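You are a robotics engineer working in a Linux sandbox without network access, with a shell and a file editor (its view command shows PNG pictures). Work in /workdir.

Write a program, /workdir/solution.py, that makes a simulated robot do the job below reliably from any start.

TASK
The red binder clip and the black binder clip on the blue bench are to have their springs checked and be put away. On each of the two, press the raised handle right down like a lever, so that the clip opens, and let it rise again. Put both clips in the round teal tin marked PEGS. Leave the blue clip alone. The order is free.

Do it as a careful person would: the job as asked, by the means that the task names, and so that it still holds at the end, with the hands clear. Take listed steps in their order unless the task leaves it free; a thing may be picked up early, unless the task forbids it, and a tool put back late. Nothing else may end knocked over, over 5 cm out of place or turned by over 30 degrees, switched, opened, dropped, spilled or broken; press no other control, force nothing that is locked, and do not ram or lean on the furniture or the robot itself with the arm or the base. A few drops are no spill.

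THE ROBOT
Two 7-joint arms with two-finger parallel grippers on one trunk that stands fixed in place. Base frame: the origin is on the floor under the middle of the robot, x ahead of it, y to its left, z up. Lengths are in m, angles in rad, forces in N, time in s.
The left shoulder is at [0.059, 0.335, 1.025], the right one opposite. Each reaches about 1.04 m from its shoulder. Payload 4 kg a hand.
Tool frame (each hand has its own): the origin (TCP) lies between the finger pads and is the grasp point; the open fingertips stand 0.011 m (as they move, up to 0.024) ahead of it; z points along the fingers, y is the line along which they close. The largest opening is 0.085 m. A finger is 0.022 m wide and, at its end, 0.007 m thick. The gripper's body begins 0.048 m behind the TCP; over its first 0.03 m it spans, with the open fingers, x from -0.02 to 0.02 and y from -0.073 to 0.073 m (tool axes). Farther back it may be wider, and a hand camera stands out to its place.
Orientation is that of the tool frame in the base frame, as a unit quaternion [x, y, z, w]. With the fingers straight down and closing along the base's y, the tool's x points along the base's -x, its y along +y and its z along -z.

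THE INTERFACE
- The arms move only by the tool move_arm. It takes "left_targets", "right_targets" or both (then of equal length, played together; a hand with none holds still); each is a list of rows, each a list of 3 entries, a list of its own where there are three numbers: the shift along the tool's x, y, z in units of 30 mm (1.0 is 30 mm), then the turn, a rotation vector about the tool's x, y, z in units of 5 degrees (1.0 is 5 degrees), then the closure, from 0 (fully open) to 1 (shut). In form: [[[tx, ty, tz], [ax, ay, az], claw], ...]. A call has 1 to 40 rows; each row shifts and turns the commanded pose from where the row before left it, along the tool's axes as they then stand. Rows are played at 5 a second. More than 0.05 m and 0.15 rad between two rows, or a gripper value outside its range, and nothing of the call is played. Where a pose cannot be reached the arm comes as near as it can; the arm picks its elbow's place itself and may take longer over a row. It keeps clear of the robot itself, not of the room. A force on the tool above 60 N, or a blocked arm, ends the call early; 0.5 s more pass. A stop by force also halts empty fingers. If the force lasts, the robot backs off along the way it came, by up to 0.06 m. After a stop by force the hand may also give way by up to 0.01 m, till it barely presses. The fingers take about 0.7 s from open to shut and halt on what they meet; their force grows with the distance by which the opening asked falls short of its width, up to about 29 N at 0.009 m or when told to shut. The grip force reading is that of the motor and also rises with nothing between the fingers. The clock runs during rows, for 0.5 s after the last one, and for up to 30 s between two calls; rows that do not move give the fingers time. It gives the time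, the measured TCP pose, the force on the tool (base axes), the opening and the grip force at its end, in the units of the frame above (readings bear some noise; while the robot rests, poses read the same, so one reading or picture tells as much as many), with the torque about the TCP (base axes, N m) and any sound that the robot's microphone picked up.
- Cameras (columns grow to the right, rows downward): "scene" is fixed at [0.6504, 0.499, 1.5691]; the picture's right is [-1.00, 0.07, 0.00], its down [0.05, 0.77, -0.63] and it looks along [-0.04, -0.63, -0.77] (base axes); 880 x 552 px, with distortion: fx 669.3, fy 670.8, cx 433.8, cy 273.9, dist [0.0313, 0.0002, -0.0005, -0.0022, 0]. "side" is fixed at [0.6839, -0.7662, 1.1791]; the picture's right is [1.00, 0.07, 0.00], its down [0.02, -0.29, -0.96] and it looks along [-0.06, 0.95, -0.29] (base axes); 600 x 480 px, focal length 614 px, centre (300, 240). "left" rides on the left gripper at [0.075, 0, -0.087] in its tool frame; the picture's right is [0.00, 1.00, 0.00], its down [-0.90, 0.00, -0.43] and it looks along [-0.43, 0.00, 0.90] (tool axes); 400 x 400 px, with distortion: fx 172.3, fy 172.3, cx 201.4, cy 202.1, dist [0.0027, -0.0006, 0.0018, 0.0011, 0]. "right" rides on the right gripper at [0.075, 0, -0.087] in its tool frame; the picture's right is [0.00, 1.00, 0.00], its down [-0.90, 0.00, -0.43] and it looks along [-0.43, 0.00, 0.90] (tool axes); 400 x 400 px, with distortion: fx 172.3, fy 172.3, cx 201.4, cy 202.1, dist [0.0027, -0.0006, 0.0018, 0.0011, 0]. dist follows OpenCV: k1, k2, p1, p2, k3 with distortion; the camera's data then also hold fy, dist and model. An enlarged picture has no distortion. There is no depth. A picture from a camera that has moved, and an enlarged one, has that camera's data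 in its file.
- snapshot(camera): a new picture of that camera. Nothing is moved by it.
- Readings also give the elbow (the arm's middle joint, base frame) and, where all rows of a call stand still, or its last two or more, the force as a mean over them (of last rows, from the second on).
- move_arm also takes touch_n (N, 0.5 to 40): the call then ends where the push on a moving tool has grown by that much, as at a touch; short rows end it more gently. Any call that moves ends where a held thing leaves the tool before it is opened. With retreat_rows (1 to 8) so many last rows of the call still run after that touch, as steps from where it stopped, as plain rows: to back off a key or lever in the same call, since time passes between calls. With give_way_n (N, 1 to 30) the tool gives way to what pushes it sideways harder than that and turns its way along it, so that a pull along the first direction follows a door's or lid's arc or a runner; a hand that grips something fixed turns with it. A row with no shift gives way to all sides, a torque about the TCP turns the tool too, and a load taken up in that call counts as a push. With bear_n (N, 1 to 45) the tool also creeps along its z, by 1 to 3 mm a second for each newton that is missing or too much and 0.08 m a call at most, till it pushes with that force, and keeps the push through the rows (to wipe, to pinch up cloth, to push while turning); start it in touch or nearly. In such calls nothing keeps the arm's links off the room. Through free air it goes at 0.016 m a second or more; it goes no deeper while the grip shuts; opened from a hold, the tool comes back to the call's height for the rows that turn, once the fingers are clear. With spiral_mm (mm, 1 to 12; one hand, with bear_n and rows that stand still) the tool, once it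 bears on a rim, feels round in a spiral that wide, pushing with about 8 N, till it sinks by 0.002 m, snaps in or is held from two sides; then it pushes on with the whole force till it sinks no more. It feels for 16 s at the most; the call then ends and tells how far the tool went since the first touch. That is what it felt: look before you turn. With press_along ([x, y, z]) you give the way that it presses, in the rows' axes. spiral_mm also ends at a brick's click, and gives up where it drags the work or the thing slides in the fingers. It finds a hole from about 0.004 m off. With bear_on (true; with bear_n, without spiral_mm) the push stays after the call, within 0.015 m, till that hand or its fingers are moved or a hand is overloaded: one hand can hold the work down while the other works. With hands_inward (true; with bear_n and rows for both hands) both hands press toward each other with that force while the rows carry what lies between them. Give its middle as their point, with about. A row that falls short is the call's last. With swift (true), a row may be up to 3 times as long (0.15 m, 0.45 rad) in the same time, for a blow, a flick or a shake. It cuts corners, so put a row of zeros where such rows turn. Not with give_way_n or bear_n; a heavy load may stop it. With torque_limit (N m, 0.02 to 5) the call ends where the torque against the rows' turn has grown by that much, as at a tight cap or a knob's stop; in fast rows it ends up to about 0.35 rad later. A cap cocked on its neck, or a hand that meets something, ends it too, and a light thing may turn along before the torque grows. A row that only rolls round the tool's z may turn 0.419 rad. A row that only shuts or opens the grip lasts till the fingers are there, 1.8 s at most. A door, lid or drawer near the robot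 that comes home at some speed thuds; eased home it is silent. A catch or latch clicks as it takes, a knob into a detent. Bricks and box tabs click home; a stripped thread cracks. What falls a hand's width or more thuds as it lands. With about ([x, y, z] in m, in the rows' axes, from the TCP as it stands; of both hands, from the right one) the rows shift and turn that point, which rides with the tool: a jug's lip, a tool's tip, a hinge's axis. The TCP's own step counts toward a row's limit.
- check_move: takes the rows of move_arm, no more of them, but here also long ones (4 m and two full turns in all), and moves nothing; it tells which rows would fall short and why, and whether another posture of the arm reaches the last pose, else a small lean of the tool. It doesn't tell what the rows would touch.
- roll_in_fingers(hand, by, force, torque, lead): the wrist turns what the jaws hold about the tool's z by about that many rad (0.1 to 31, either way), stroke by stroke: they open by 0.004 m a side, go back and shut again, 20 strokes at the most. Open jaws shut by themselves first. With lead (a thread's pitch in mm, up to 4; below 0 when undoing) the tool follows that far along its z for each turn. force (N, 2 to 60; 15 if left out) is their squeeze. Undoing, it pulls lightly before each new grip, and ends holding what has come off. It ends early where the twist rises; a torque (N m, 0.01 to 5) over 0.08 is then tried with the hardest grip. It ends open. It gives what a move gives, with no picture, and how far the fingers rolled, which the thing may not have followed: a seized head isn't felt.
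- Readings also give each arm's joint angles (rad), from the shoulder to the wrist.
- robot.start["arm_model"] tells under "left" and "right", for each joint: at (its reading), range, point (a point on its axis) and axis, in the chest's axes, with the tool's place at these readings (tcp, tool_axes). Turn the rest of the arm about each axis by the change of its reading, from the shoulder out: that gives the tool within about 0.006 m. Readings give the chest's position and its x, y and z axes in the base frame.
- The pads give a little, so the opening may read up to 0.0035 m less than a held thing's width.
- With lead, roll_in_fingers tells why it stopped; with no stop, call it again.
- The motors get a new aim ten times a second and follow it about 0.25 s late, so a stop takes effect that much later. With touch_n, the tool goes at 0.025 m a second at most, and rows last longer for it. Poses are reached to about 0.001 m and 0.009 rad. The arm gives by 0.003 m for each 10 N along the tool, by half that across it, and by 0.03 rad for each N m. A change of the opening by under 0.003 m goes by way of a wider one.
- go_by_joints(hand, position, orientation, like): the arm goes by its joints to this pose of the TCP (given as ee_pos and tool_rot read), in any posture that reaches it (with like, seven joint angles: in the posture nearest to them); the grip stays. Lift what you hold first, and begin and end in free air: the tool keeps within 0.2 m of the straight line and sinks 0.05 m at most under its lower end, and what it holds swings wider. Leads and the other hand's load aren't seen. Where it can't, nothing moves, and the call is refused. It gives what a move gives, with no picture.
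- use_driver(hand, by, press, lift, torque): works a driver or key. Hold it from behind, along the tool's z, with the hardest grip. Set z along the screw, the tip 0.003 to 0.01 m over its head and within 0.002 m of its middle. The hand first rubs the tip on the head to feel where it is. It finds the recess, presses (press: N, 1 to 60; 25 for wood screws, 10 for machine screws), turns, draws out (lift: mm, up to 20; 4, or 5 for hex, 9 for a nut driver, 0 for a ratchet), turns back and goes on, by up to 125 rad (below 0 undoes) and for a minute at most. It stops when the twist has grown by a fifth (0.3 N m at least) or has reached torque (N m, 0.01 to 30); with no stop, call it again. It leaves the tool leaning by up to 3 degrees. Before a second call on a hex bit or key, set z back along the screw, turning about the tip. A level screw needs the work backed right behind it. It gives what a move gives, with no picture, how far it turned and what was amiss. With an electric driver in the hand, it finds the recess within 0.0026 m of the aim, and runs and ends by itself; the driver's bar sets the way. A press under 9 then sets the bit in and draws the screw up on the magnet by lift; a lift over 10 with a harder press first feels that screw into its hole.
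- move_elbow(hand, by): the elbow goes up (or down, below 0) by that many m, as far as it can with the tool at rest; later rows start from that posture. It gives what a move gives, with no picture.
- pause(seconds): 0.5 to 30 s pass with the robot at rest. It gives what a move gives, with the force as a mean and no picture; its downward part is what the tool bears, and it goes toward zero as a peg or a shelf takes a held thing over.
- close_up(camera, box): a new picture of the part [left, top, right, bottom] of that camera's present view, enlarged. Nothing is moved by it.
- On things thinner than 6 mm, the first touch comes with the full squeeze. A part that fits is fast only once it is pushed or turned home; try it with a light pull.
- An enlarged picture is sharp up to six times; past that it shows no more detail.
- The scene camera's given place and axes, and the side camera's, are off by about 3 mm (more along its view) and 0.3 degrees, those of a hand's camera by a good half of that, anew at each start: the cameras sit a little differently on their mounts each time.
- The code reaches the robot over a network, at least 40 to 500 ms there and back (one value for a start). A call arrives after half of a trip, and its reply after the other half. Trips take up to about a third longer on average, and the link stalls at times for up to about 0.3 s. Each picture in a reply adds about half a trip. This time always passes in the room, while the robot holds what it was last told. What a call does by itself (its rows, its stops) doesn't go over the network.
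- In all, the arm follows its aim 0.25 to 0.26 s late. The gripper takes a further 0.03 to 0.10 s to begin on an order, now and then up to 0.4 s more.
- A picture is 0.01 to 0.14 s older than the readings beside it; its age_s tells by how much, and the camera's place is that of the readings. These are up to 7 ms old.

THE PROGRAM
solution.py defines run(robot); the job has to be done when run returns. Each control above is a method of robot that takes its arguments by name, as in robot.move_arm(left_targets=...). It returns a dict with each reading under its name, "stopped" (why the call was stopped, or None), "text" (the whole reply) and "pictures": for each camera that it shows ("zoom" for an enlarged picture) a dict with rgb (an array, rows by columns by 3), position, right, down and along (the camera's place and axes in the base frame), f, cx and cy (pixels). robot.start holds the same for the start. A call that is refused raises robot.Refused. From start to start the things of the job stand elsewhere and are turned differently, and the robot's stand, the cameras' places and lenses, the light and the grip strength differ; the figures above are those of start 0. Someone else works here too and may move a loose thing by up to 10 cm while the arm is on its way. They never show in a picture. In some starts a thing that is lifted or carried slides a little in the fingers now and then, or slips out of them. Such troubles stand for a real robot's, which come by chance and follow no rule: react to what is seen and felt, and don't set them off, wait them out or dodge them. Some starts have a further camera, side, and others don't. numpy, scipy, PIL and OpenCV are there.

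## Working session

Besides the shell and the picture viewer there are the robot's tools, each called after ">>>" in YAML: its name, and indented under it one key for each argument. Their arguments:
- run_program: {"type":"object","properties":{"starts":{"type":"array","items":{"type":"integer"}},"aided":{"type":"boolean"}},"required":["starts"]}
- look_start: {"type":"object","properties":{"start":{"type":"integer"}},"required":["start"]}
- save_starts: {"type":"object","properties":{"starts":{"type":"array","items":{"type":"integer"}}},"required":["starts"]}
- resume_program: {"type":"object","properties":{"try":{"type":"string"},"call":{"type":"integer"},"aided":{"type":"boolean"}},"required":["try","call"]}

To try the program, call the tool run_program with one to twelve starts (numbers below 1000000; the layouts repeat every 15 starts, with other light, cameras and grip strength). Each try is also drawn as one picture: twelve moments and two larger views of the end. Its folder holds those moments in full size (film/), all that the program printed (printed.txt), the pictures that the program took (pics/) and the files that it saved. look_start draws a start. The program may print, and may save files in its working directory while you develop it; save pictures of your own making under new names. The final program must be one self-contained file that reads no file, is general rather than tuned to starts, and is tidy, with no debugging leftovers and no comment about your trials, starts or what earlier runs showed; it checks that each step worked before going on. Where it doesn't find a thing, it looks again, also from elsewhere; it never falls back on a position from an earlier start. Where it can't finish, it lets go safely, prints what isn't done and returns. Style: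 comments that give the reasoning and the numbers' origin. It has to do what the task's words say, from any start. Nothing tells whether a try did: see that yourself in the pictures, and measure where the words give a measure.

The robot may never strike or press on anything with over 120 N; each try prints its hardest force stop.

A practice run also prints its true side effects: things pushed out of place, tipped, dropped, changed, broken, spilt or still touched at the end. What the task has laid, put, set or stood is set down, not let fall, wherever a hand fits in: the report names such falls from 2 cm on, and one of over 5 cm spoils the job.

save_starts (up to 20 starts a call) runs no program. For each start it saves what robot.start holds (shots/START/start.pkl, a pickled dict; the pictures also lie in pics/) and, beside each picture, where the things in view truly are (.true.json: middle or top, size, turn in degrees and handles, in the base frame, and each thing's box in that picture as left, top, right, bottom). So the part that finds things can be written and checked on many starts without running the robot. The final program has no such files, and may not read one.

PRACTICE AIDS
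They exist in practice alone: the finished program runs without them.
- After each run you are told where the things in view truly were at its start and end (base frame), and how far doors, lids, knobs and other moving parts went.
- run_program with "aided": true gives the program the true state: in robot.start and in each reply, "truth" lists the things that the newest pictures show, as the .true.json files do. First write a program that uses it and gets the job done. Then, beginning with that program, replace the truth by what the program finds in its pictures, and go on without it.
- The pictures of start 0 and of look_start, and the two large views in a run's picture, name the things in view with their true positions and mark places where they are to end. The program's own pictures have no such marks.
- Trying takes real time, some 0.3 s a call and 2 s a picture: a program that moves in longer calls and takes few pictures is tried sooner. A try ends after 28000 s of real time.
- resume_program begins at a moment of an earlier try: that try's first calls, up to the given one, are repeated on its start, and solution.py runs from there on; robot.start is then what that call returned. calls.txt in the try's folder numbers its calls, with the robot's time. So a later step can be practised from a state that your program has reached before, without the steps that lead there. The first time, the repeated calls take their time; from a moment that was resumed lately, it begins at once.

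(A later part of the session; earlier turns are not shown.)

```bash
cd /workdir && cat src/g_job.py; cat hooks.py; cat faults.py
```

```text
# ------------------------------------------------------------------- the job

SURE, FAIR, LIKELY = 0.6, 0.52, 0.42      # clips fit with 0.55 to 0.8, other things with up to 0.53
TIN_SCORE = 0.45          # the tin fits with 0.55 or more, other things with under 0.36
PATCH = 0.01 ** 2         # a fifth of a clip's face
# Camera stations 0.24 m over the bench, for the right hand and mirrored for the left:
# x, y, twist and outward lean. Their varied turns let the cameras' mounts be fitted.
STATIONS = ((0.72, -0.18, -50, 10), (0.79, -0.10, 0, 25), (0.79, -0.28, 0, 18), (0.68, -0.30, 0, 5),
            (0.68, -0.07, 0, 8), (0.57, -0.08, 0, 3), (0.58, -0.30, 60, 0), (0.60, -0.10, 120, 5))

Load = collections.namedtuple("Load", "colour hand grip clip")


class Retry(Exception):
    """A step did not work out; the job goes on from a fresh look."""


class Replan(Exception):
    """A clip rests a little off the place that the step was planned for."""


class Hand:
    def __init__(self, robot, side):
        self.robot, self.side, self.reading = robot, side, robot.start
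        self.opening, self.mirror = WIDEST, 1 if side == "right" else -1
        self.picture = robot.start["pictures"][side]
        self.camera = np.linalg.inv(self.pose) @ View(side, self.picture, np.zeros(6)).given
        self.rest = pose(tool_rotation(0, (0, 0)), [0.5, -0.3 * self.mirror, 1.03])

    def __getitem__(self, name):
        return self.reading[f"{self.side}_{name}"]

    @property
    def pose(self):
        return pose(Rotation.from_quat(self["tool_rot"]).as_matrix(), self["ee_pos"])

    @property
    def holds(self):
        """Whether something about as wide as a clip keeps the fingers apart."""
        return max(self.opening + 0.002, 0.006) < self["gripper_width"] < 0.03

    def play(self, poses, **options):
        """One row for each pose; False where something stopped the hand."""
        rows = []
        for A, B in zip([self.pose] + list(poses), poses):
            step = np.linalg.inv(A) @ B
            rows.append([(step[:3, 3] / 0.03).tolist(), (turn_vector(step[:3, :3]) / (5 * DEG)).tolist(),
                         1 - self.opening / WIDEST])
        self.reading = self.robot.move_arm(**{f"{self.side}_targets": rows}, **options)
        return not self.reading["stopped"]

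    def go(self, corners, step=0.035, **options):
        ends = [self.pose] + list(corners)
        poses = [T for A, B in zip(ends, ends[1:]) if max(apart(A, B)) > 1e-4 for T in path(self.side, A, B, step)]
        return all(self.play(poses[k:k + 40], **options) for k in range(0, len(poses), 40))

    def settle(self, T):
        """Long moves end up to 5 mm off; a short one takes that out."""
        distance, angle = apart(self.pose, T)
        return (distance < 0.0015 and angle < 0.015) or self.go([T], 0.003, touch_n=3)

    def lower(self, T, way=None):
        """In to T, the last part slowly and ready to stop at a touch. Returns how far short it ended."""
        way = T[:3, 2] if way is None else way
        for goal, step in ((shifted(T, -0.028 * way), 0.005), (T, 0.003)):
            if not (self.go([goal], step, touch_n=3) and self.settle(goal)):
                break
        return (T[:3, 3] - self.pose[:3, 3]) @ way

    def bear(self, force, shift=None):
        """Pushes straight down with that force for 2 s, standing still or sliding by `shift`.
        Returns the height that it comes to."""
        poses = [self.pose if shift is None else shifted(self.pose, shift * k / 10) for k in range(1, 11)]
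        self.play(poses, bear_n=force, bear_on=True, press_along=(-UP @ self.pose[:3, :3]).tolist())
        return self.pose[2, 3]

    def fingers(self, opening):
        if opening != self.opening:
            self.opening = opening
            self.play([self.pose] * 3)

    def unfold(self):
        """Out of the folded start by the joints, elbow up; by rows the shoulder may swing round."""
        R = tool_rotation(120 * DEG * self.mirror, (0, 0))
        try:
            self.reading = self.robot.go_by_joints(
                hand=self.side, position=[0.56, -0.17 * self.mirror, 1.05],
                orientation=Rotation.from_matrix(R).as_quat().tolist(), like=[0.3, 0.55, 0, 1.2, 0, 1.35, 1.8])
        except self.robot.Refused:
            print(f"The {self.side} arm unfolds by rows instead.")
        self.go([self.rest])


class Job:
    def __init__(self, robot):
        self.robot = robot
        self.hands = {side: Hand(robot, side) for side in SHOULDER}
        self.mounts = {camera: np.zeros(6) for camera in ("left", "right", "scene")}
        self.room, self.surveys, self.troubles = None, 0, 0
        self.checked, self.stowed = set(), set()
        self.load = None          # the clip in a hand, and where it was taken from
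        self.let_go = {}          # colour: the clip's balls as it was left, from the tin's middle
        self.reach_in = None      # tin_poses of both arms, while the tin stays where it is

    # Looking

    def snapshot(self, camera):
        return View(camera, self.robot.snapshot(camera=camera)["pictures"][camera], self.mounts[camera])

    def close_up(self, hand, xy, half=0.055):
        """An enlarged view of a spot from where the hand is, or None if it is out of the picture."""
        view, spot = View(hand.side, hand.picture, self.mounts[hand.side]), np.append(xy, self.room.level + 0.01)
        view.given = hand.pose @ hand.camera
        # A box of 66 px is the sixfold enlargement, past which there is no more detail.
        middle, size = view.project(spot)[0], max(half * view.focal[0] / view.rays(spot)[2], 33)
        box = np.rint(np.concatenate([middle - size, middle + size])).astype(int)
        box = np.clip(box, 0, np.tile(view.size, 2))
        if min(box[2:] - box[:2]) < 1.3 * size:
            return None
        picture = self.robot.close_up(camera=hand.side, box=box.tolist())["pictures"]["zoom"]
        return View(hand.side, picture, self.mounts[hand.side])

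    def views_from_above(self, xy, half=0.055):
        """Up to three enlarged views of a spot from different places; other ones after each survey."""
        options = viewpoints(self.room, xy)
        for option in options[(self.surveys - 1) % 3::3][:3] or options:
            try:
                view = self.close_up(self.travel(option.side, option.pose), xy, half)
            except Retry:
                continue
            if view:
                yield view

    def inspect(self, xy):
        """The clip near xy, if one view shows it clearly or two agree on it."""
        sights = []
        for view in self.views_from_above(xy):
            sight = fit_clip(view, xy, self.room.level)
            if sight.score < LIKELY and not sights:
                break
            if sight.score > SURE or any(alike(sight.clip, other.clip) and sight.score + other.score > 2 * FAIR
                                         for other in sights):
                return sight
            sights.append(sight)
        return None

    def survey(self):
        """Looks the whole bench over with both hands, and finds the tin and the clips anew."""
        self.park(*self.hands.values())
        views = [self.snapshot("scene")]
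        # Each further survey looks from other places, up to 0.03 m nearer and 15 degrees turned.
        other = (0, 1, -1)[self.surveys % 3]
        for hand in self.hands.values():
            hand.fingers(STRADDLE)
            for x, y, twist, tilt in STATIONS:
                place = np.array([x - 0.03 * abs(other), y * hand.mirror, 1.0])
                lean = tilt * DEG * heading(bearing(hand.side, place))
                hand.go([pose(tool_rotation((twist + 15 * other) * DEG * hand.mirror, lean), place)])
                views.append(self.snapshot(hand.side))
            hand.go([hand.rest])
        self.surveys += 1
        level = calibrate(views, self.mounts, BENCH_GUESS)
        tin, score = find_tin(views, level)
        if score < TIN_SCORE:
            raise Retry("The tin is not to be seen.")
        self.room, self.reach_in = Room(views, level, tin), None
        # The blue clip is looked for too, to tell it from the black one and to keep clear of it.
        sights = []
        spots = [xy for xy in clip_spots(views, level, self.room.rough) if np.linalg.norm(xy - tin) > TIN_RADIUS]
        for xy in spots[:8]:
            if len(sights) + len(self.stowed) < 3:
                sight = self.inspect(xy)
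                if sight and all(np.linalg.norm(sight.clip.xy - seen.clip.xy) > 0.018 for seen in sights):
                    sights.append(sight)
        self.room.clips = by_colour(sights)
        self.room.forget_clips()

    def watch_tin(self, hand=None):
        """Whether the tin is seen where it was. One that has been moved is taken where it now is."""
        views = [self.snapshot("scene")] + ([self.snapshot(hand.side)] if hand else [])
        tin, score = find_tin(views, self.room.level, self.room.tin - 0.13, self.room.tin + 0.13)
        moved = np.linalg.norm(tin - self.room.tin) > 0.005
        if moved and score > TIN_SCORE:
            self.room.tin, self.reach_in = tin, None
        return not moved

    def is_in_tin(self, colour):
        return any(patch_in_tin(view, self.room.tin, self.room.level, colour) > PATCH
                   for view in self.views_from_above(self.room.tin, 0.09))

    # Moving

    def park(self, *hands):
        for hand in hands:
            if apart(hand.pose, hand.rest)[0] > 0.02:
                way = self.room and route(self.room, hand.side, hand.pose, hand.rest, hand_balls(STRADDLE))
                hand.go(way or [shifted(hand.pose, (hand.rest[2, 3] - hand.pose[2, 3]) * UP), hand.rest])

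    def travel(self, side, T, held=None):
        """Takes that hand to T, with the other one out of the way."""
        hand = self.hands[side]
        self.park(*(other for other in self.hands.values() if other is not hand))
        balls = hand_balls(STRADDLE) if held is None else np.vstack([hand_balls(hand["gripper_width"]), clip_balls(held)])
        way = route(self.room, side, hand.pose, T, balls)
        if way is None:
            raise Retry("There is no free way for the hand.")
        arrived = hand.go(way, 0.035 if held is None else 0.02) and apart(hand.pose, T)[0] < 0.015
        if held is not None and not hand.holds:
            raise Retry("The clip slipped out of the fingers.")
        if not arrived:
            raise Retry("The hand was held up on its way.")
        return hand

    def approach(self, colour, option):
        """Hovers before the pose and looks once more, since the clip may have been moved.
        Returns the hand and the pose fitted to where the clip is."""
        before, level = self.room.clips[colour], self.room.level
        hand = self.travel(option.side, backed(option.pose, HOVER))
        view = self.close_up(hand, before.xy)
        sight = view and fit_clip(view, before.xy, level)
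        if not sight or sight.score < (LIKELY if alike(sight.clip, before) else SURE):
            sight, hand = self.inspect(before.xy), None
        if not sight or not (alike(sight.clip, before) or colour_of(sight) == colour):
            del self.room.clips[colour]
            raise Retry(f"The {colour} clip is not where it was.")
        self.room.clips[colour] = sight.clip
        if not alike(sight.clip, before):
            raise Replan
        T = placed(sight.clip, level) @ np.linalg.inv(placed(before, level)) @ option.pose
        return hand or self.travel(option.side, backed(T, HOVER)), T

    # The steps

    def pick(self, colour, option):
        """Grips and lifts the clip. Returns the hand and the clip's pose in it."""
        hand, T = self.approach(colour, option)
        clip = self.room.clips[colour]
        if hand.lower(T) < 0.004:
            # Two handles give from 10 N on, so they get little more; one alone is firm.
            hand.fingers(0.016 if clip.rest == "standing" else 0.0)
        if not hand.holds or hand["gripper_width"] > WIDTH[clip.rest] + 0.004:
            hand.fingers(STRADDLE)
            hand.go([backed(T, HOVER)], 0.015)
            raise Retry(f"The grip on the {colour} clip missed.")
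        self.load = Load(colour, hand, hand.pose, self.room.clips.pop(colour))
        hand.go([backed(T, 0.02)], 0.008)
        if not hand.holds:
            raise Retry("The clip slipped out of the fingers.")
        return hand, in_hand(self.load.grip, clip, self.room.level)

    def leave(self, way):
        """Opens just enough to let the clip go, and withdraws."""
        (_, hand, _, clip), self.load = self.load, None
        hand.fingers(LET_GO[clip.rest])
        hand.go(way, 0.007)
        hand.fingers(STRADDLE)

    def put_back(self):
        """After trouble, a clip still in the hand goes back to where it was taken from, or else straight down."""
        colour, hand, grip, clip = self.load
        try:
            if hand.holds:
                self.travel(hand.side, backed(grip, 0.03), in_hand(grip, clip, self.room.level))
                hand.lower(grip)
                self.room.clips[colour] = clip
        except Retry:
            if hand.holds:
                hand.lower(shifted(hand.pose, (grip[2, 3] - hand.pose[2, 3]) * UP), -UP)
        self.leave([backed(hand.pose, HOVER)])

    def to_tin(self, colour):
        """The other clip's balls in the tin, after making sure that the ways into the tin are known."""
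        if self.reach_in is None:
            self.reach_in = {side: tin_poses(self.room, side) for side in SHOULDER}
        return [ball for other, balls in self.let_go.items() if other != colour for ball in balls]

    def lay(self, colour, to_tin):
        """Takes the clip to a free spot and lays it on its face."""
        clip, choices = self.room.clips[colour], {}
        for grip in self.in_turn(grip_options(self.room, colour, clip, stretch=STRETCH + 0.005)):
            held = in_hand(grip.pose, clip, self.room.level)
            choices.setdefault((grip.side, *np.round(held[:3, 0], 1)), (grip, held))
        plan = choices and plan_laying(self.room, colour, clip, list(choices.values())[:8], to_tin)
        if not plan:
            return self.drag(colour)
        grip, lying = plan
        hand, held = self.pick(colour, grip)
        T = placed(lying, self.room.level) @ release(held, clip.rest)
        self.travel(hand.side, shifted(T, 0.028 * UP), held)
        if hand.lower(T, -UP) > 0.012:
            raise Retry("Something is on the spot for the clip.")
        self.leave(way_out(hand.pose, lying.yaw, clip.rest))
        self.room.clips[colour] = lying

    def drag(self, colour):
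        """Draws a clip out of an awkward place with a light push on its top."""
        options, shift = plan_drag(self.room, colour, self.room.clips[colour])
        if not options:
            del self.room.clips[colour]
            raise Retry(f"No hand gets at the {colour} clip.")
        hand, T = self.approach(colour, self.in_turn(options)[0])
        hand.fingers(0.0)
        hand.lower(T, -UP)
        hand.bear(4)
        hand.bear(4, shift)
        hand.go([backed(hand.pose, 0.05)], 0.005)
        hand.fingers(STRADDLE)
        # It may have tipped over and stayed behind.
        start = self.room.clips.pop(colour).xy
        for share in (1, 0.35):
            sight = self.inspect(start + share * shift[:2])
            if sight and colour_of(sight) == colour:
                self.room.clips[colour] = sight.clip
                break

    def press(self, colour, option):
        """Presses the raised handle down to its stop and lets it rise."""
        hand, T = self.approach(colour, option)
        hand.fingers(0.0)
        hand.lower(shifted(T, 0.005 * UP), -UP)
        # The spring starts to give at 10 N, and at about 23 N the handle's end is 10 mm down, at its stop.
        top = bottom = hand.bear(5)
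        at_stop = False
        if abs(top - T[2, 3]) < 0.006:
            for force in (26, 32, 38, 44):
                before, bottom = bottom, hand.bear(force)
                if before - bottom < 0.0006 or top - bottom > 0.015:
                    at_stop = 0.0088 < top - bottom < 0.015
                    break
        risen = top - hand.bear(5) < 0.002
        hand.go([shifted(hand.pose, 0.015 * UP)], 0.003)
        hand.go([backed(T, HOVER)], 0.015)
        hand.fingers(STRADDLE)
        if not (at_stop and risen):
            raise Retry(f"The {colour} clip's handle did not go right down and up again.")
        self.checked.add(colour)

    def stow(self, colour, option):
        """Takes the lying clip to the tin and sets it down inside, going straight down and up."""
        hand, held = self.pick(colour, option)
        blocked = []
        for _ in range(4):
            taken = self.to_tin(colour)
            poses, costs = tin_costs(self.room, hand.side, self.reach_in[hand.side], held, taken)
            for T in blocked:
                costs[np.linalg.norm(poses[:, :2, 3] - T[:2, 3], axis=1) < 0.012] = np.inf
            if not np.isfinite(costs).any():
                break
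            T = poses[costs.argmin()]
            above = drawn_in(hand.side, shifted(T, HOVER * UP), STRETCH + 0.005)
            self.travel(hand.side, above, held)
            if not self.watch_tin(hand):
                continue
            short = hand.lower(T, -UP)
            if not hand.holds:
                raise Retry("The clip slipped out of the fingers.")
            if short < 0.012:
                balls = apply(hand.pose @ held, BULK)[:, :2] - self.room.tin
                self.let_go[colour] = np.column_stack([balls, (0.005, 0.010)])
                return self.leave([above])
            blocked.append(T)
            hand.go([above], 0.008)
        raise Retry("This hand finds no way into the tin.")

    def in_turn(self, options):
        """The options from the best on, or after trouble from one of the next best."""
        return options[self.troubles % min(len(options), 6):] if options else []

    def step(self, colour):
        """Does the next thing that a clip on the bench needs."""
        clip, taken = self.room.clips[colour], self.to_tin(colour)
        to_tin = costs_to_tin(self.room, self.reach_in, taken)
        if clip.rest == "lying":
            if colour in self.checked:
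                action, options = self.stow, grip_options(self.room, colour, clip, to_tin)
            else:
                action, options = self.press, press_options(self.room, colour, clip)
            if options:
                return action(colour, self.in_turn(options)[0])
        return self.lay(colour, to_tin)

    def finish(self, colour):
        """Works on one clip till it is seen in the tin. That takes six rounds when all goes
        well; trouble may add more, and up to three surveys."""
        limit, searched = self.surveys + 3, False
        for _ in range(20):
            try:
                if self.room:
                    self.watch_tin()
                if self.room and colour in self.room.clips:
                    searched = False
                    self.step(colour)
                # A clip that got lost on its way is first looked for on the bench.
                elif (colour in self.let_go or searched and colour in self.checked) and self.is_in_tin(colour):
                    return self.stowed.add(colour)
                elif self.surveys < limit:
                    self.survey()
                    searched = True
                else:
                    break
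            except Replan:
                continue
            except (Retry, self.robot.Refused) as trouble:
                print(trouble)
                self.troubles += 1
                if self.load:
                    self.put_back()
                if self.room and self.troubles % 2 == 0:
                    # Repeated trouble may come from a wrong map, so the clip is to be found anew.
                    self.room.clips.pop(colour, None)

    def do(self):
        for hand in self.hands.values():
            hand.unfold()
        # A clip that could not be finished gets a second turn after the other.
        for colour in ("black", "red") * 2:
            if colour not in self.stowed:
                self.finish(colour)
        self.park(*self.hands.values())
        for colour in ("black", "red"):
            print(f"The {colour} clip: spring {'checked' if colour in self.checked else 'NOT checked'}, "
                  f"{'in the tin' if colour in self.stowed else 'NOT seen in the tin'}.")


def run(robot):
    Job(robot).do()


# ---- development hooks
import time as _time, pickle as _pickle, traceback as _tb
def _log(*a):
    with open('log.txt','a') as f: f.write(' '.join(map(str,a))+'\n')
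def _short(x):
    if isinstance(x,Hand): return x.side
    if isinstance(x,Clip): return '%s(%.4f,%.4f,%.0f)'%(x.rest,*x.xy,x.yaw/DEG)
    if isinstance(x,Option): return 'opt(%.1f %s %s)'%(x.cost,x.side,_short(x.pose))
    if isinstance(x,np.ndarray) and x.shape==(4,4):
        tw,le=twist_and_lean(x); return '[%.4f %.4f %.4f tw%.0f ln%.0f,%.0f]'%(*x[:3,3],tw/DEG,*(le/DEG))
    if isinstance(x,np.ndarray) and x.size<8: return str(np.round(x,4))
    if isinstance(x,(list,tuple)): return '('+' '.join(_short(y) for y in x[:5])+')'
    if isinstance(x,(float,np.floating)): return '%.4f'%x if abs(x)>0.001 or x==0 else '%.5f'%x
    return type(x).__name__ if isinstance(x,(View,Room,dict,np.ndarray)) else str(x)
_print=print
def print(*a): _log('PRINT',*a); _print(*a)
def _wrap(owner,name,enter=False,skip=1):
    f=owner[name] if isinstance(owner,dict) else getattr(owner,name)
    def g(*a,**k):
        if enter: _log('>>',name,_short(list(a[skip:])))
        t=_time.process_time(); r=f(*a,**k)
        if not enter: _log('  ',name,_short(list(a[skip:])),'=',_short(r),'%.1fs'%(_time.process_time()-t))
        return r
    if isinstance(owner,dict): owner[name]=g
    else: setattr(owner,name,g)
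for _n in ('survey','lay','press','stow','put_back','drag'): _wrap(Job,_n,True)
_wrap(Hand,'lower')
for _n in ('fit_clip','find_tin','calibrate','patch_in_tin','plan_laying'): _wrap(globals(),_n,skip=9)
class _Robot:
    def __init__(s,r): s._r=r; s.start=r.start; s.Refused=r.Refused; s.n=0
    def __getattr__(s,name):
        def g(**k):
            r=getattr(s._r,name)(**k); s.n+=1
            if name=='move_arm':
                side='left' if 'left_targets' in k else 'right'; rows=k[side+'_targets']
                T=pose(Rotation.from_quat(r[side+'_tool_rot']).as_matrix(),r[side+'_ee_pos'])
                heard=[l for l in r['text'].split('\n') if 'heard' in l]
                if T[2,3]<0.9 or r['stopped'] or heard:
                    _log('     #%d'%s.n,side[0],len(rows),_short(T),'w%.1f'%(1000*r[side+'_gripper_width']),'F%.0f'%np.linalg.norm(r[side+'_wrist_force']),{a:b for a,b in k.items() if a in('bear_n','touch_n')} or '',(r['stopped'] or '')[:110],*heard)
            if name=='close_up':
                o=''
                for t in r.get('truth') or []:
                    if t['name']=='binder clip': o+=' clip%s y%d t%d'%(t['centre'],t['yaw'],t['tilt'])
                    if t['name']=='peg tin': o+=' tin%s'%t['centre'][:2]
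                _log('     #%d zoom'%s.n,o)
            return r
        return g
_run=run
def run(robot):
    try: _run(_Robot(robot))
    except Exception: _log(_tb.format_exc()); raise


# ---- development faults (own tests of the recovery)
_F={}
_rng=np.random.default_rng()
_release=release
def release(held,rest):
    if rest=='standing' and _F.get('flip'):
        T = pose(turn([0, 12 * DEG, 0]) @ turn([40 * DEG, 0, 0]), [-CORE[0], 0.003, 0]) @ np.linalg.inv(held)
        return shifted(T, (0.0025 - lowest(T, np.vstack([hand_balls(LET_GO[rest]), clip_balls(held)]))) * UP)
    return _release(held,rest)
_lay=Job.lay
def _lay2(s,colour,to_tin):
    todo=_PLAN[colour]
    if todo and todo[0]=='drag':
        r=s.drag(colour); todo.pop(0); return r
    _F['flip']=bool(todo and todo[0]=='flip'); _F['slip']=(todo.pop(0) if todo and todo[0]=='sliplay' else None)
    _lay(s,colour,to_tin)
    if _F['flip']: todo.pop(0)
Job.lay=_lay2
_stow=Job.stow
def _stow2(s,colour,option):
    todo=_PLAN[colour]
    if todo and todo[0]=='drag':
        r=s.drag(colour); todo.pop(0); return r
    if todo and todo[0] in('slipstow','back'): _F['slip']=todo.pop(0)
    return _stow(s,colour,option)
Job.stow=_stow2
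_go=Hand.go
def _go2(s,corners,step=0.035,**k):
    if step==0.02 and _F.get('slip'):
        what=_F.pop('slip')
        ends=[s.pose]+list(corners); P=[T for A,B in zip(ends,ends[1:]) if max(apart(A,B))>1e-4 for T in path(s.side,A,B,step)]
        s.play(P[:max(1,int(len(P)*_rng.uniform(0.3,0.85)))][:40])
        _log('FAULT',what,_short(s.pose))
        if what!='back':
            o=s.opening; s.fingers(0.05); s.fingers(o)
        return False
    return _go(s,corners,step,**k)
Hand.go=_go2
```

```bash
cd /workdir && cat t_tinfit.py t_tinviews.py st.py lg.sh dev.py; ls runs | tail -20
```

```text
from dev import *
ns=load('abcd'); globals().update(ns)
for d,f,z,mounts,tin,cl in pickle.load(open('tinviews.pkl','rb')):
    v=View('left',pic(f),np.zeros(6)); found=[]
    for seed in tin+0.024*heading(np.arange(4)*np.pi/2+0.8):
        s=fit_clip(v,seed,z+TIN_FLOOR,0.02)
        found.append(s)
    found.sort(key=lambda s:-s.score); keep=[]
    for s in found:
        if all(np.linalg.norm(s.clip.xy-k.clip.xy)>0.018 for k in keep): keep.append(s)
    def tag(s):
        dd=min(np.linalg.norm(s.clip.xy-c) for c in cl)
        return '%s%.2f%s(%.0f r%.0f %.2f)'%('*' if dd<0.014 else ' ',s.score,s.clip.rest[0],1000*dd,1000*np.linalg.norm(s.clip.xy-tin),s.redness)
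    print(f[5:16],f[-12:-9],len(cl),' '.join(tag(s) for s in keep),flush=True)
from dev import *
import re,os
ns=load('abcd'); out=[]
for d in sorted(glob.glob('runs/01[3-9]_start*')+glob.glob('runs/020_start*')):
    if not os.path.exists(d+'/log.txt'): continue
    L=open(d+'/log.txt').read().split('\n'); Z=sorted(glob.glob(d+'/pics/*zoom.png')); k=-1; n=0; cal=None
    for i,l in enumerate(L):
        if re.match(r' +#\d+ zoom',l):
            k+=1
            if 'patch_in_tin' in L[i+1] and n<7 and k<len(Z):
                n+=1
                tin=re.search(r'tin\[(\S+), (\S+)\]',l); tin=np.array([float(tin[1]),float(tin[2])])
                cl=[np.array([float(a),float(b)]) for a,b in re.findall(r'clip\[(\S+), (\S+),',l)]
                cl=[c for c in cl if np.linalg.norm(c-tin)<0.06]
                if cal is None: cal=run_survey(ns,d)[:2]
                p=pic(Z[k]); side=None
                for j in range(i-1,-1,-1):
                    pass
                out.append((d,Z[k],cal[0],cal[1],tin,cl))
pickle.dump(out,open('tinviews.pkl','wb')); print(len(out))
import sys,re,glob
for d in sorted(glob.glob('/workdir/runs/%s_start*'%sys.argv[1])):
    L=open(d+'/log.txt').read()
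    fits=re.findall(r'fit_clip \(\) = \((\S+) (\w+)\(\S+ (\S+) (\S+)\)',L)
    sc=[float(f[0]) for f in fits]
    red=[float(f[2]) for f in fits if float(f[2])>0.12]; dark=[(float(f[2]),float(f[3])) for f in fits if float(f[2])<=0.12]
    tin=[float(x) for x in re.findall(r'find_tin \(\) = \(\[.*?\] (\S+)\)',L)]
    short=[round(1000*float(x)) for x in re.findall(r'lower .* = (\S+) ',L)]
    print(d.split('/')[-1],'fit',min(sc),'red>=%.2f'%min(red or [9]),'dark red<=%.2f'%max(x[0] for x in dark),'blue',sorted(round(x[1],2) for x in dark)[-3:],'tin %.2f'%min(tin),'lv',re.findall(r'calibrate \(\) = (\S+)',L),'patch',[round(1e6*float(x)) for x in re.findall(r'patch_in_tin \(\) = (\S+)',L)][:4],'short',[s for s in short if abs(s)>2])
#!/bin/bash
# condensed log: steps, fits, presses, troubles
grep -v -E 'find_tin|^     #[0-9]+ [lr] [0-9]+ .*F[0-9]+ ( |\{.touch_n.: 3\} )$|lower' runs/$1/log.txt | sed -E 's/ tin\[[^]]*\]//; s/clip\[0\.[67][05]4, [-0-9.]*, 0\.772\] y-90 t0//; s/^ +/ /; s/ [0-9.]+s$//' | cut -c1-${2:-150}
import glob,pickle,sys,time
import numpy as np
def load(parts):
    ns={}
    for f in sorted(glob.glob('/workdir/src/*.py')):
        if f.split('/')[-1][0] in parts: exec(compile(open(f).read(),f,'exec'),ns)
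    return ns
def datasets():
    for f in sorted(glob.glob('/workdir/runs/009_*/data.pkl')):
        yield int(f.split('start')[1].split('/')[0]),pickle.load(open(f,'rb'))
def survey(ns,s,D,ks=(0,1,2,3,6,7,8,9)):
    z,mounts=pickle.load(open('/workdir/cal.pkl','rb'))[s]
    V=ns['View']
    return z,mounts,[V('scene',D['start']['scene'],mounts['scene'])]+[V(side,p,mounts[side]) for k,(side,T,p) in enumerate(D['survey']) if k in ks]
def tin_truth(D): return np.array([t for tt in D['truth'] if tt for t in tt if t['name']=='peg tin'][0]['centre'][:2])
def draw(ns,view,T,half=90,out=None):
    import cv2
    im=np.ascontiguousarray((255*(view.rgb/255)**0.7).astype(np.uint8)[:,:,::-1])
    c=view.project(T[:3,3])[0]; k=2.0
    sc=view.focal[0]/view.rays(T[:3,3])[2]; z=4000/sc
    M=np.column_stack([z*np.eye(2),125-z*c]); im=cv2.warpAffine(im,M,(250,250))
    for (p,n,w),col in zip(ns['clip_marks'](view,T),((0,255,255),(0,0,255),(255,0,255))):
        for q,ww in zip(p,w):
            if ww>0: x,y=np.rint((q-c)*z+125).astype(int); cv2.circle(im,(int(x),int(y)),1,col,-1)
    return im
def surveys(ns,starts=None):
    import os
    for f in sorted(glob.glob('/workdir/runs/010_*/data.pkl')):
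        s=int(f.split('start')[1].split('/')[0])
        if starts and s not in starts: continue
        D=pickle.load(open(f,'rb')); V=ns['View']; cf=f.replace('data','cal')
        z,mounts=pickle.load(open(cf,'rb')) if os.path.exists(cf) else (None,{k:np.zeros(6) for k in ('left','right','scene')})
        views=[V('scene',D['start']['scene'],mounts['scene'])]+[V(side,p,mounts[side]) for side,T,p in D['survey']]
        if z is None:
            t=time.time(); z=ns['calibrate'](views,mounts,0.76); print(s,'z %.4f t %.1f'%(z,time.time()-t)); pickle.dump((z,mounts),open(cf,'wb'))
        yield s,D,z,mounts,views
def pic(f):
    import json,cv2
    d=json.load(open(f.replace('.png','.json'))); d['rgb']=cv2.imread(f)[:,:,::-1]; return d
def layout_truth(s):
    import json
    out={}; things=[t for f in glob.glob('/workdir/shots/%d/pics/*.true.json'%(s%15)) for t in json.load(open(f))['things']]
    for t in things:
        if 'clip handle' in t['name']:
            bs=[b for b in things if b['name']=='binder clip' and np.hypot(*np.subtract(b['centre'],t['centre'])[:2])<0.02]
            if bs:
                b=bs[0]; y=np.radians(b['yaw']); R=np.array([[np.cos(y),-np.sin(y)],[np.sin(y),np.cos(y)]])
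                out[t['name'].split()[0]]=(np.array(b['centre'][:2])+R@[0.0066,-0.0032],y)
        ref={'lid':(0.79,0.192),'stiffener bottle':(0.79,0.192),'pin tin':(0.73,0.318),'ribbon roll':(0.662,0.228),'black fabric weight':(0.612,0.29),'nozzle cap':(0.765,0.25),'floral fabric piece':(0.711,-0.474)}
        if t['name'] in ref: out['blue']=(np.array(t['centre'][:2])-ref[t['name']]+[0.604-0.0032,-0.051-0.0066],-np.pi/2)
        if t['name']=='peg tin': out['tin']=(np.array(t['centre'][:2]),0)
    return out
def run_survey(ns,d):
    import os
    cf=d+'/cal.pkl'; V=ns['View']
    z,mounts=pickle.load(open(cf,'rb')) if os.path.exists(cf) else (None,{k:np.zeros(6) for k in ('left','right','scene')})
    fs=[f for f in sorted(glob.glob(d+'/pics/*.png')) if '/000_' not in f]
    n=[k for k,f in enumerate(fs) if 'zoom' in f][0]
    views=[V(c,pic(f),mounts[c]) for f in fs[:n] for c in [f.split('_')[-1][:-4]]]
    if z is None:
        z=ns['calibrate'](views,mounts,0.76); pickle.dump((z,mounts),open(cf,'wb'))
    return z,mounts,views
def all_surveys(ns,pattern='0[1-9][0-9]'):
    import os
    for s,D,z,mounts,views in surveys(ns): yield '010_start%d'%s,s,z,mounts,views
    for d in sorted(glob.glob('/workdir/runs/%s_start*'%pattern)):
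        if os.path.exists(d+'/log.txt') and glob.glob(d+'/pics/*zoom.png') and d.split('/')[-1]>'012':
            yield (d.split('/')[-1],int(d.split('start')[1]))+run_survey(ns,d)
014_start37
014_start38
014_start39
014_start40
014_start41
014_start43
015_start37
016_start33
017_start33
018_start33
019_start44
019_start46
019_start48
019_start50
019_start52
019_start57
020_start45
020_start53
020_start56
021_start45
```

```bash
cd /workdir && grep -h "heard" runs/019*/log.txt | head -30; grep -h "heard" runs/020*/log.txt | head -30; ls runs/019_start48
```

```text
     #71 r 10 [0.7253 -0.1692 0.7984 tw-29 ln3,3] w0.0 F26 {'bear_n': 26}  heard: thud
     #122 l 10 [0.6908 0.0366 0.7985 tw-25 ln2,3] w0.1 F27 {'bear_n': 26}  heard: thud
     #70 r 10 [0.6907 -0.1596 0.7982 tw1 ln1,4] w0.0 F26 {'bear_n': 26}  heard: thud
     #120 l 10 [0.6320 0.0979 0.7986 tw-30 ln3,3] w0.0 F27 {'bear_n': 26}  heard: thud
     #71 r 10 [0.7169 -0.1153 0.7985 tw30 ln-2,3] w0.1 F27 {'bear_n': 26}  heard: thud
     #124 l 10 [0.7183 0.1334 0.7981 tw-2 ln1,4] w0.1 F28 {'bear_n': 26}  heard: thud
     #70 r 10 [0.6942 -0.1086 0.7985 tw-32 ln3,4] w0.2 F26 {'bear_n': 26}  heard: thud
     #118 l 10 [0.7033 0.0951 0.7985 tw-4 ln1,3] w0.0 F27 {'bear_n': 26}  heard: thud
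     #79 l 10 [0.6555 -0.0715 0.7984 tw-59 ln4,2] w0.1 F25 {'bear_n': 26}  heard: thud
     #131 l 10 [0.6734 0.1832 0.7983 tw34 ln-2,3] w0.4 F26 {'bear_n': 26}  heard: thud
     #71 r 10 [0.7241 -0.1842 0.7983 tw-26 ln3,4] w0.0 F26 {'bear_n': 26}  heard: thud
     #135 l 10 [0.7250 0.1467 0.7984 tw125 ln-3,-2] w0.0 F27 {'bear_n': 26}  heard: thud
     #74 r 10 [0.7070 -0.0730 0.7984 tw114 ln-2,-1] w0.0 F25 {'bear_n': 26}  heard: thud
     #106 r 10 [0.6697 -0.1105 0.7982 tw159 ln2,4] w0.0 F24 {'bear_n': 26}  heard: thud
     #212 l 10 [0.7181 0.1390 0.7987 tw-142 ln-2,2] w0.2 F25 {'bear_n': 26}  heard: thud
     #75 r 10 [0.6919 -0.0772 0.7981 tw23 ln2,-3] w0.0 F25 {'bear_n': 26}  heard: thud
     #263 l 10 [0.7026 0.1038 0.7982 tw-82 ln10,1] w0.0 F25 {'bear_n': 26}  heard: thud
     #137 r 10 [0.6728 -0.0600 0.7986 tw90 ln5,0] w0.1 F28 {'bear_n': 26}  heard: thud
     #316 l 10 [0.6905 0.1819 0.7980 tw-28 ln3,3] w0.0 F25 {'bear_n': 26}  heard: thud
     #373 l 10 [0.7421 0.2534 0.7984 tw-111 ln-3,1] w0.1 F25 {'bear_n': 26}  heard: thud
cal.pkl
calls.txt
film
film.png
log.txt
pics
printed.txt
solution.py
```

```bash
cd /workdir && grep -B6 -A8 "heard" runs/019_start48/log.txt | head -60; cat runs/021_start45/log.txt 2>/dev/null| head -40; diff <(cat src/*.py hooks.py) solution.py | head -60
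```

```text
   fit_clip () = (0.7274 lying(0.7031,-0.0931,120) -0.1051 0.0381) 0.7s
     #67 r 3 [0.7193 -0.1128 0.8790 tw30 ln-2,4] w0.1 F1  
     #68 r 8 [0.7139 -0.1111 0.8413 tw30 ln-2,4] w0.1 F1 {'touch_n': 3} 
     #69 r 10 [0.7132 -0.1126 0.8122 tw30 ln-2,3] w0.1 F1 {'touch_n': 3} 
   lower ([0.7139 -0.1120 0.8136 tw30 ln-2,3] [-0. -0. -1.]) = -0.0014 0.0s
     #70 r 10 [0.7141 -0.1131 0.8086 tw30 ln-2,3] w0.1 F5 {'bear_n': 5} 
     #71 r 10 [0.7169 -0.1153 0.7985 tw30 ln-2,3] w0.1 F27 {'bear_n': 26}  heard: thud
     #72 r 10 [0.7173 -0.1151 0.7984 tw30 ln-1,3] w0.1 F34 {'bear_n': 32} 
     #73 r 10 [0.7156 -0.1117 0.8085 tw30 ln-2,4] w0.1 F6 {'bear_n': 5} 
     #74 r 6 [0.7139 -0.1130 0.8188 tw29 ln-2,3] w0.1 F1  
     #75 r 4 [0.7160 -0.1163 0.8787 tw30 ln-2,4] w0.1 F0  
     #76 r 3 [0.7159 -0.1162 0.8788 tw30 ln-2,4] w38.1 F2  
   find_tin () = ([0.982 0.104] 0.7126) 0.1s
>> stow (black opt(0.5 left [0.7107 -0.1064 0.7986 tw-60 ln10,-17]))
     #79 l 14 [0.6980 -0.0867 0.8616 tw-61 ln10,-17] w38.1 F1  
--
     #119 l 3 [0.7172 0.1335 0.8777 tw-1 ln0,4] w0.1 F1  
     #120 l 8 [0.7161 0.1396 0.8402 tw-1 ln0,4] w0.1 F1 {'touch_n': 3} 
     #121 l 1 [0.7185 0.1392 0.8431 tw-2 ln-0,4] w0.1 F1  
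     #122 l 10 [0.7169 0.1373 0.8131 tw-2 ln-0,4] w0.1 F1 {'touch_n': 3} 
   lower ([0.7170 0.1388 0.8136 tw-2 ln0,4] [-0. -0. -1.]) = -0.00046 0.0s
     #123 l 10 [0.7177 0.1374 0.8087 tw-2 ln0,4] w0.1 F5 {'bear_n': 5} 
     #124 l 10 [0.7183 0.1334 0.7981 tw-2 ln1,4] w0.1 F28 {'bear_n': 26}  heard: thud
     #125 l 10 [0.7188 0.1332 0.7980 tw-2 ln1,4] w0.1 F33 {'bear_n': 32} 
     #126 l 10 [0.7189 0.1369 0.8083 tw-2 ln0,4] w0.1 F6 {'bear_n': 5} 
     #127 l 6 [0.7166 0.1374 0.8193 tw-2 ln1,4] w0.1 F1  
     #128 l 4 [0.7180 0.1341 0.8783 tw-1 ln-0,4] w0.1 F1  
     #129 l 3 [0.7179 0.1342 0.8778 tw-1 ln-0,4] w38.2 F1  
   find_tin () = ([0.982 0.104] 0.6973) 0.1s
>> stow (red opt(0.4 left [0.7171 0.1424 0.7994 tw-92 ln-0,-10]))
     #131 l 16 [0.7180 0.1549 0.8687 tw-92 ln-0,-10] w38.2 F1  
1351,1399d1350
< 
< # ---- development hooks
< import time as _time, pickle as _pickle, traceback as _tb
< def _log(*a):
<     with open('log.txt','a') as f: f.write(' '.join(map(str,a))+'\n')
< def _short(x):
<     if isinstance(x,Hand): return x.side
<     if isinstance(x,Clip): return '%s(%.4f,%.4f,%.0f)'%(x.rest,*x.xy,x.yaw/DEG)
<     if isinstance(x,Option): return 'opt(%.1f %s %s)'%(x.cost,x.side,_short(x.pose))
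<     if isinstance(x,np.ndarray) and x.shape==(4,4):
<         tw,le=twist_and_lean(x); return '[%.4f %.4f %.4f tw%.0f ln%.0f,%.0f]'%(*x[:3,3],tw/DEG,*(le/DEG))
<     if isinstance(x,np.ndarray) and x.size<8: return str(np.round(x,4))
<     if isinstance(x,(list,tuple)): return '('+' '.join(_short(y) for y in x[:5])+')'
<     if isinstance(x,(float,np.floating)): return '%.4f'%x if abs(x)>0.001 or x==0 else '%.5f'%x
<     return type(x).__name__ if isinstance(x,(View,Room,dict,np.ndarray)) else str(x)
< _print=print
< def print(*a): _log('PRINT',*a); _print(*a)
< def _wrap(owner,name,enter=False,skip=1):
<     f=owner[name] if isinstance(owner,dict) else getattr(owner,name)
<     def g(*a,**k):
<         if enter: _log('>>',name,_short(list(a[skip:])))
<         t=_time.process_time(); r=f(*a,**k)
<         if not enter: _log('  ',name,_short(list(a[skip:])),'=',_short(r),'%.1fs'%(_time.process_time()-t))
<         return r
<     if isinstance(owner,dict): owner[name]=g
<     else: setattr(owner,name,g)
< for _n in ('survey','lay','press','stow','put_back','drag'): _wrap(Job,_n,True)
< _wrap(Hand,'lower')
< for _n in ('fit_clip','find_tin','calibrate','patch_in_tin','plan_laying'): _wrap(globals(),_n,skip=9)
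< class _Robot:
<     def __init__(s,r): s._r=r; s.start=r.start; s.Refused=r.Refused; s.n=0
<     def __getattr__(s,name):
<         def g(**k):
<             r=getattr(s._r,name)(**k); s.n+=1
<             if name=='move_arm':
<                 side='left' if 'left_targets' in k else 'right'; rows=k[side+'_targets']
<                 T=pose(Rotation.from_quat(r[side+'_tool_rot']).as_matrix(),r[side+'_ee_pos'])
<                 heard=[l for l in r['text'].split('\n') if 'heard' in l]
<                 if T[2,3]<0.9 or r['stopped'] or heard:
<                     _log('     #%d'%s.n,side[0],len(rows),_short(T),'w%.1f'%(1000*r[side+'_gripper_width']),'F%.0f'%np.linalg.norm(r[side+'_wrist_force']),{a:b for a,b in k.items() if a in('bear_n','touch_n')} or '',(r['stopped'] or '')[:110],*heard)
<             if name=='close_up':
<                 o=''
<                 for t in r.get('truth') or []:
<                     if t['name']=='binder clip': o+=' clip%s y%d t%d'%(t['centre'],t['yaw'],t['tilt'])
<                     if t['name']=='peg tin': o+=' tin%s'%t['centre'][:2]
<                 _log('     #%d zoom'%s.n,o)
<             return r
<         return g
< _run=run
1401,1402c1352,1361
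<     try: _run(_Robot(robot))
<     except Exception: _log(_tb.format_exc()); raise
---
>     class R:
>         start=dict(robot.start,pictures={s:robot.snapshot(camera=s)['pictures'][s] for s in ('right',)})
>         move_arm=staticmethod(robot.move_arm)
>     h=Hand(R,'right'); h.opening=0.0
>     top=h.pose
>     for f in (9,12,14,16,18,20,22,22,22,24,24,5):
```

```bash
cd /workdir && grep -h bear_n runs/020_start53/log.txt | head -50; tail -c 1500 runs/021_start45/printed.txt
```

```text
     #74 r 10 [0.6915 -0.0840 0.8088 tw23 ln2,-4] w0.0 F6 {'bear_n': 5} 
     #75 r 10 [0.6919 -0.0772 0.7981 tw23 ln2,-3] w0.0 F25 {'bear_n': 26}  heard: thud
     #76 r 10 [0.6921 -0.0769 0.7979 tw23 ln2,-3] w0.0 F33 {'bear_n': 32} 
     #77 r 10 [0.6930 -0.0837 0.8093 tw23 ln2,-4] w0.0 F6 {'bear_n': 5} 
     #169 l 10 [0.7160 0.1453 0.8087 tw-29 ln0,-0] w0.0 F3 {'bear_n': 4} 
     #170 l 10 [0.6647 0.1756 0.8073 tw-29 ln0,-0] w0.0 F1 {'bear_n': 4} 
     #262 l 10 [0.7001 0.1057 0.8085 tw-82 ln9,1] w0.0 F6 {'bear_n': 5} 
     #263 l 10 [0.7026 0.1038 0.7982 tw-82 ln10,1] w0.0 F25 {'bear_n': 26}  heard: thud
     #264 l 10 [0.7029 0.1037 0.7981 tw-82 ln10,1] w0.0 F34 {'bear_n': 32} 
     #265 l 10 [0.7022 0.1042 0.8089 tw-82 ln9,1] w0.0 F6 {'bear_n': 5} 
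9 [ 0.8  0.  -0.4] [-1.5, -0.9, 9.1] [0.7] [([0.681, -0.081, 0.773], 90)] [] None
12 [ 0.7  0.3 -0.9] [-1.3, 0.3, 11.9] [2.7] [([0.681, -0.081, 0.773], 90)] [] None
14 [ 2.1  1.  -2. ] [0.2, -0.1, 14.1] [6.6] [([0.682, -0.081, 0.773], 90)] [] None
16 [ 3.2  1.5 -3.1] [0.6, 0.1, 15.5] [10.4] [([0.682, -0.081, 0.773], 90)] [] None
18 [ 4.2  2.  -4.4] [2.2, -0.3, 16.5] [14.6] [([0.683, -0.08, 0.773], 90)] [] None
20 [ 5.4  2.3 -6. ] [5.1, 1.9, 19.7] [20.2] [([0.684, -0.08, 0.773], 90)] [] None
22 [ 6.4  3.1 -8. ] [6.5, 1.5, 21.2] [25.4] [([0.684, -0.08, 0.772], 90)] [] None
22 [ 6.5  3.  -8.7] [6.6, 1.3, 21.2] [27.5] [([0.684, -0.08, 0.772], 90)] [] None
22 [ 6.8  3.2 -9.3] [6.0, 1.0, 21.1] [29.7] [([0.685, -0.08, 0.773], 90)] [] None
24 [  7.2   3.5 -10.4] [6.4, 2.4, 23.6] [32.0] [([0.685, -0.079, 0.773], 90)] ['heard: thud'] thud
24 [  7.    3.5 -10.4] [6.4, 1.0, 23.5] [32.0] [([0.685, -0.08, 0.773], 90)] [] None
5 [ 1.6  1.  -1. ] [-1.1, -1.1, 10.6] [3.7] [([0.681, -0.081, 0.774], 90)] [] None
['stopped', 'text', 'time', 'chest position', 'chest axes', 'truth', 'pictures']
```

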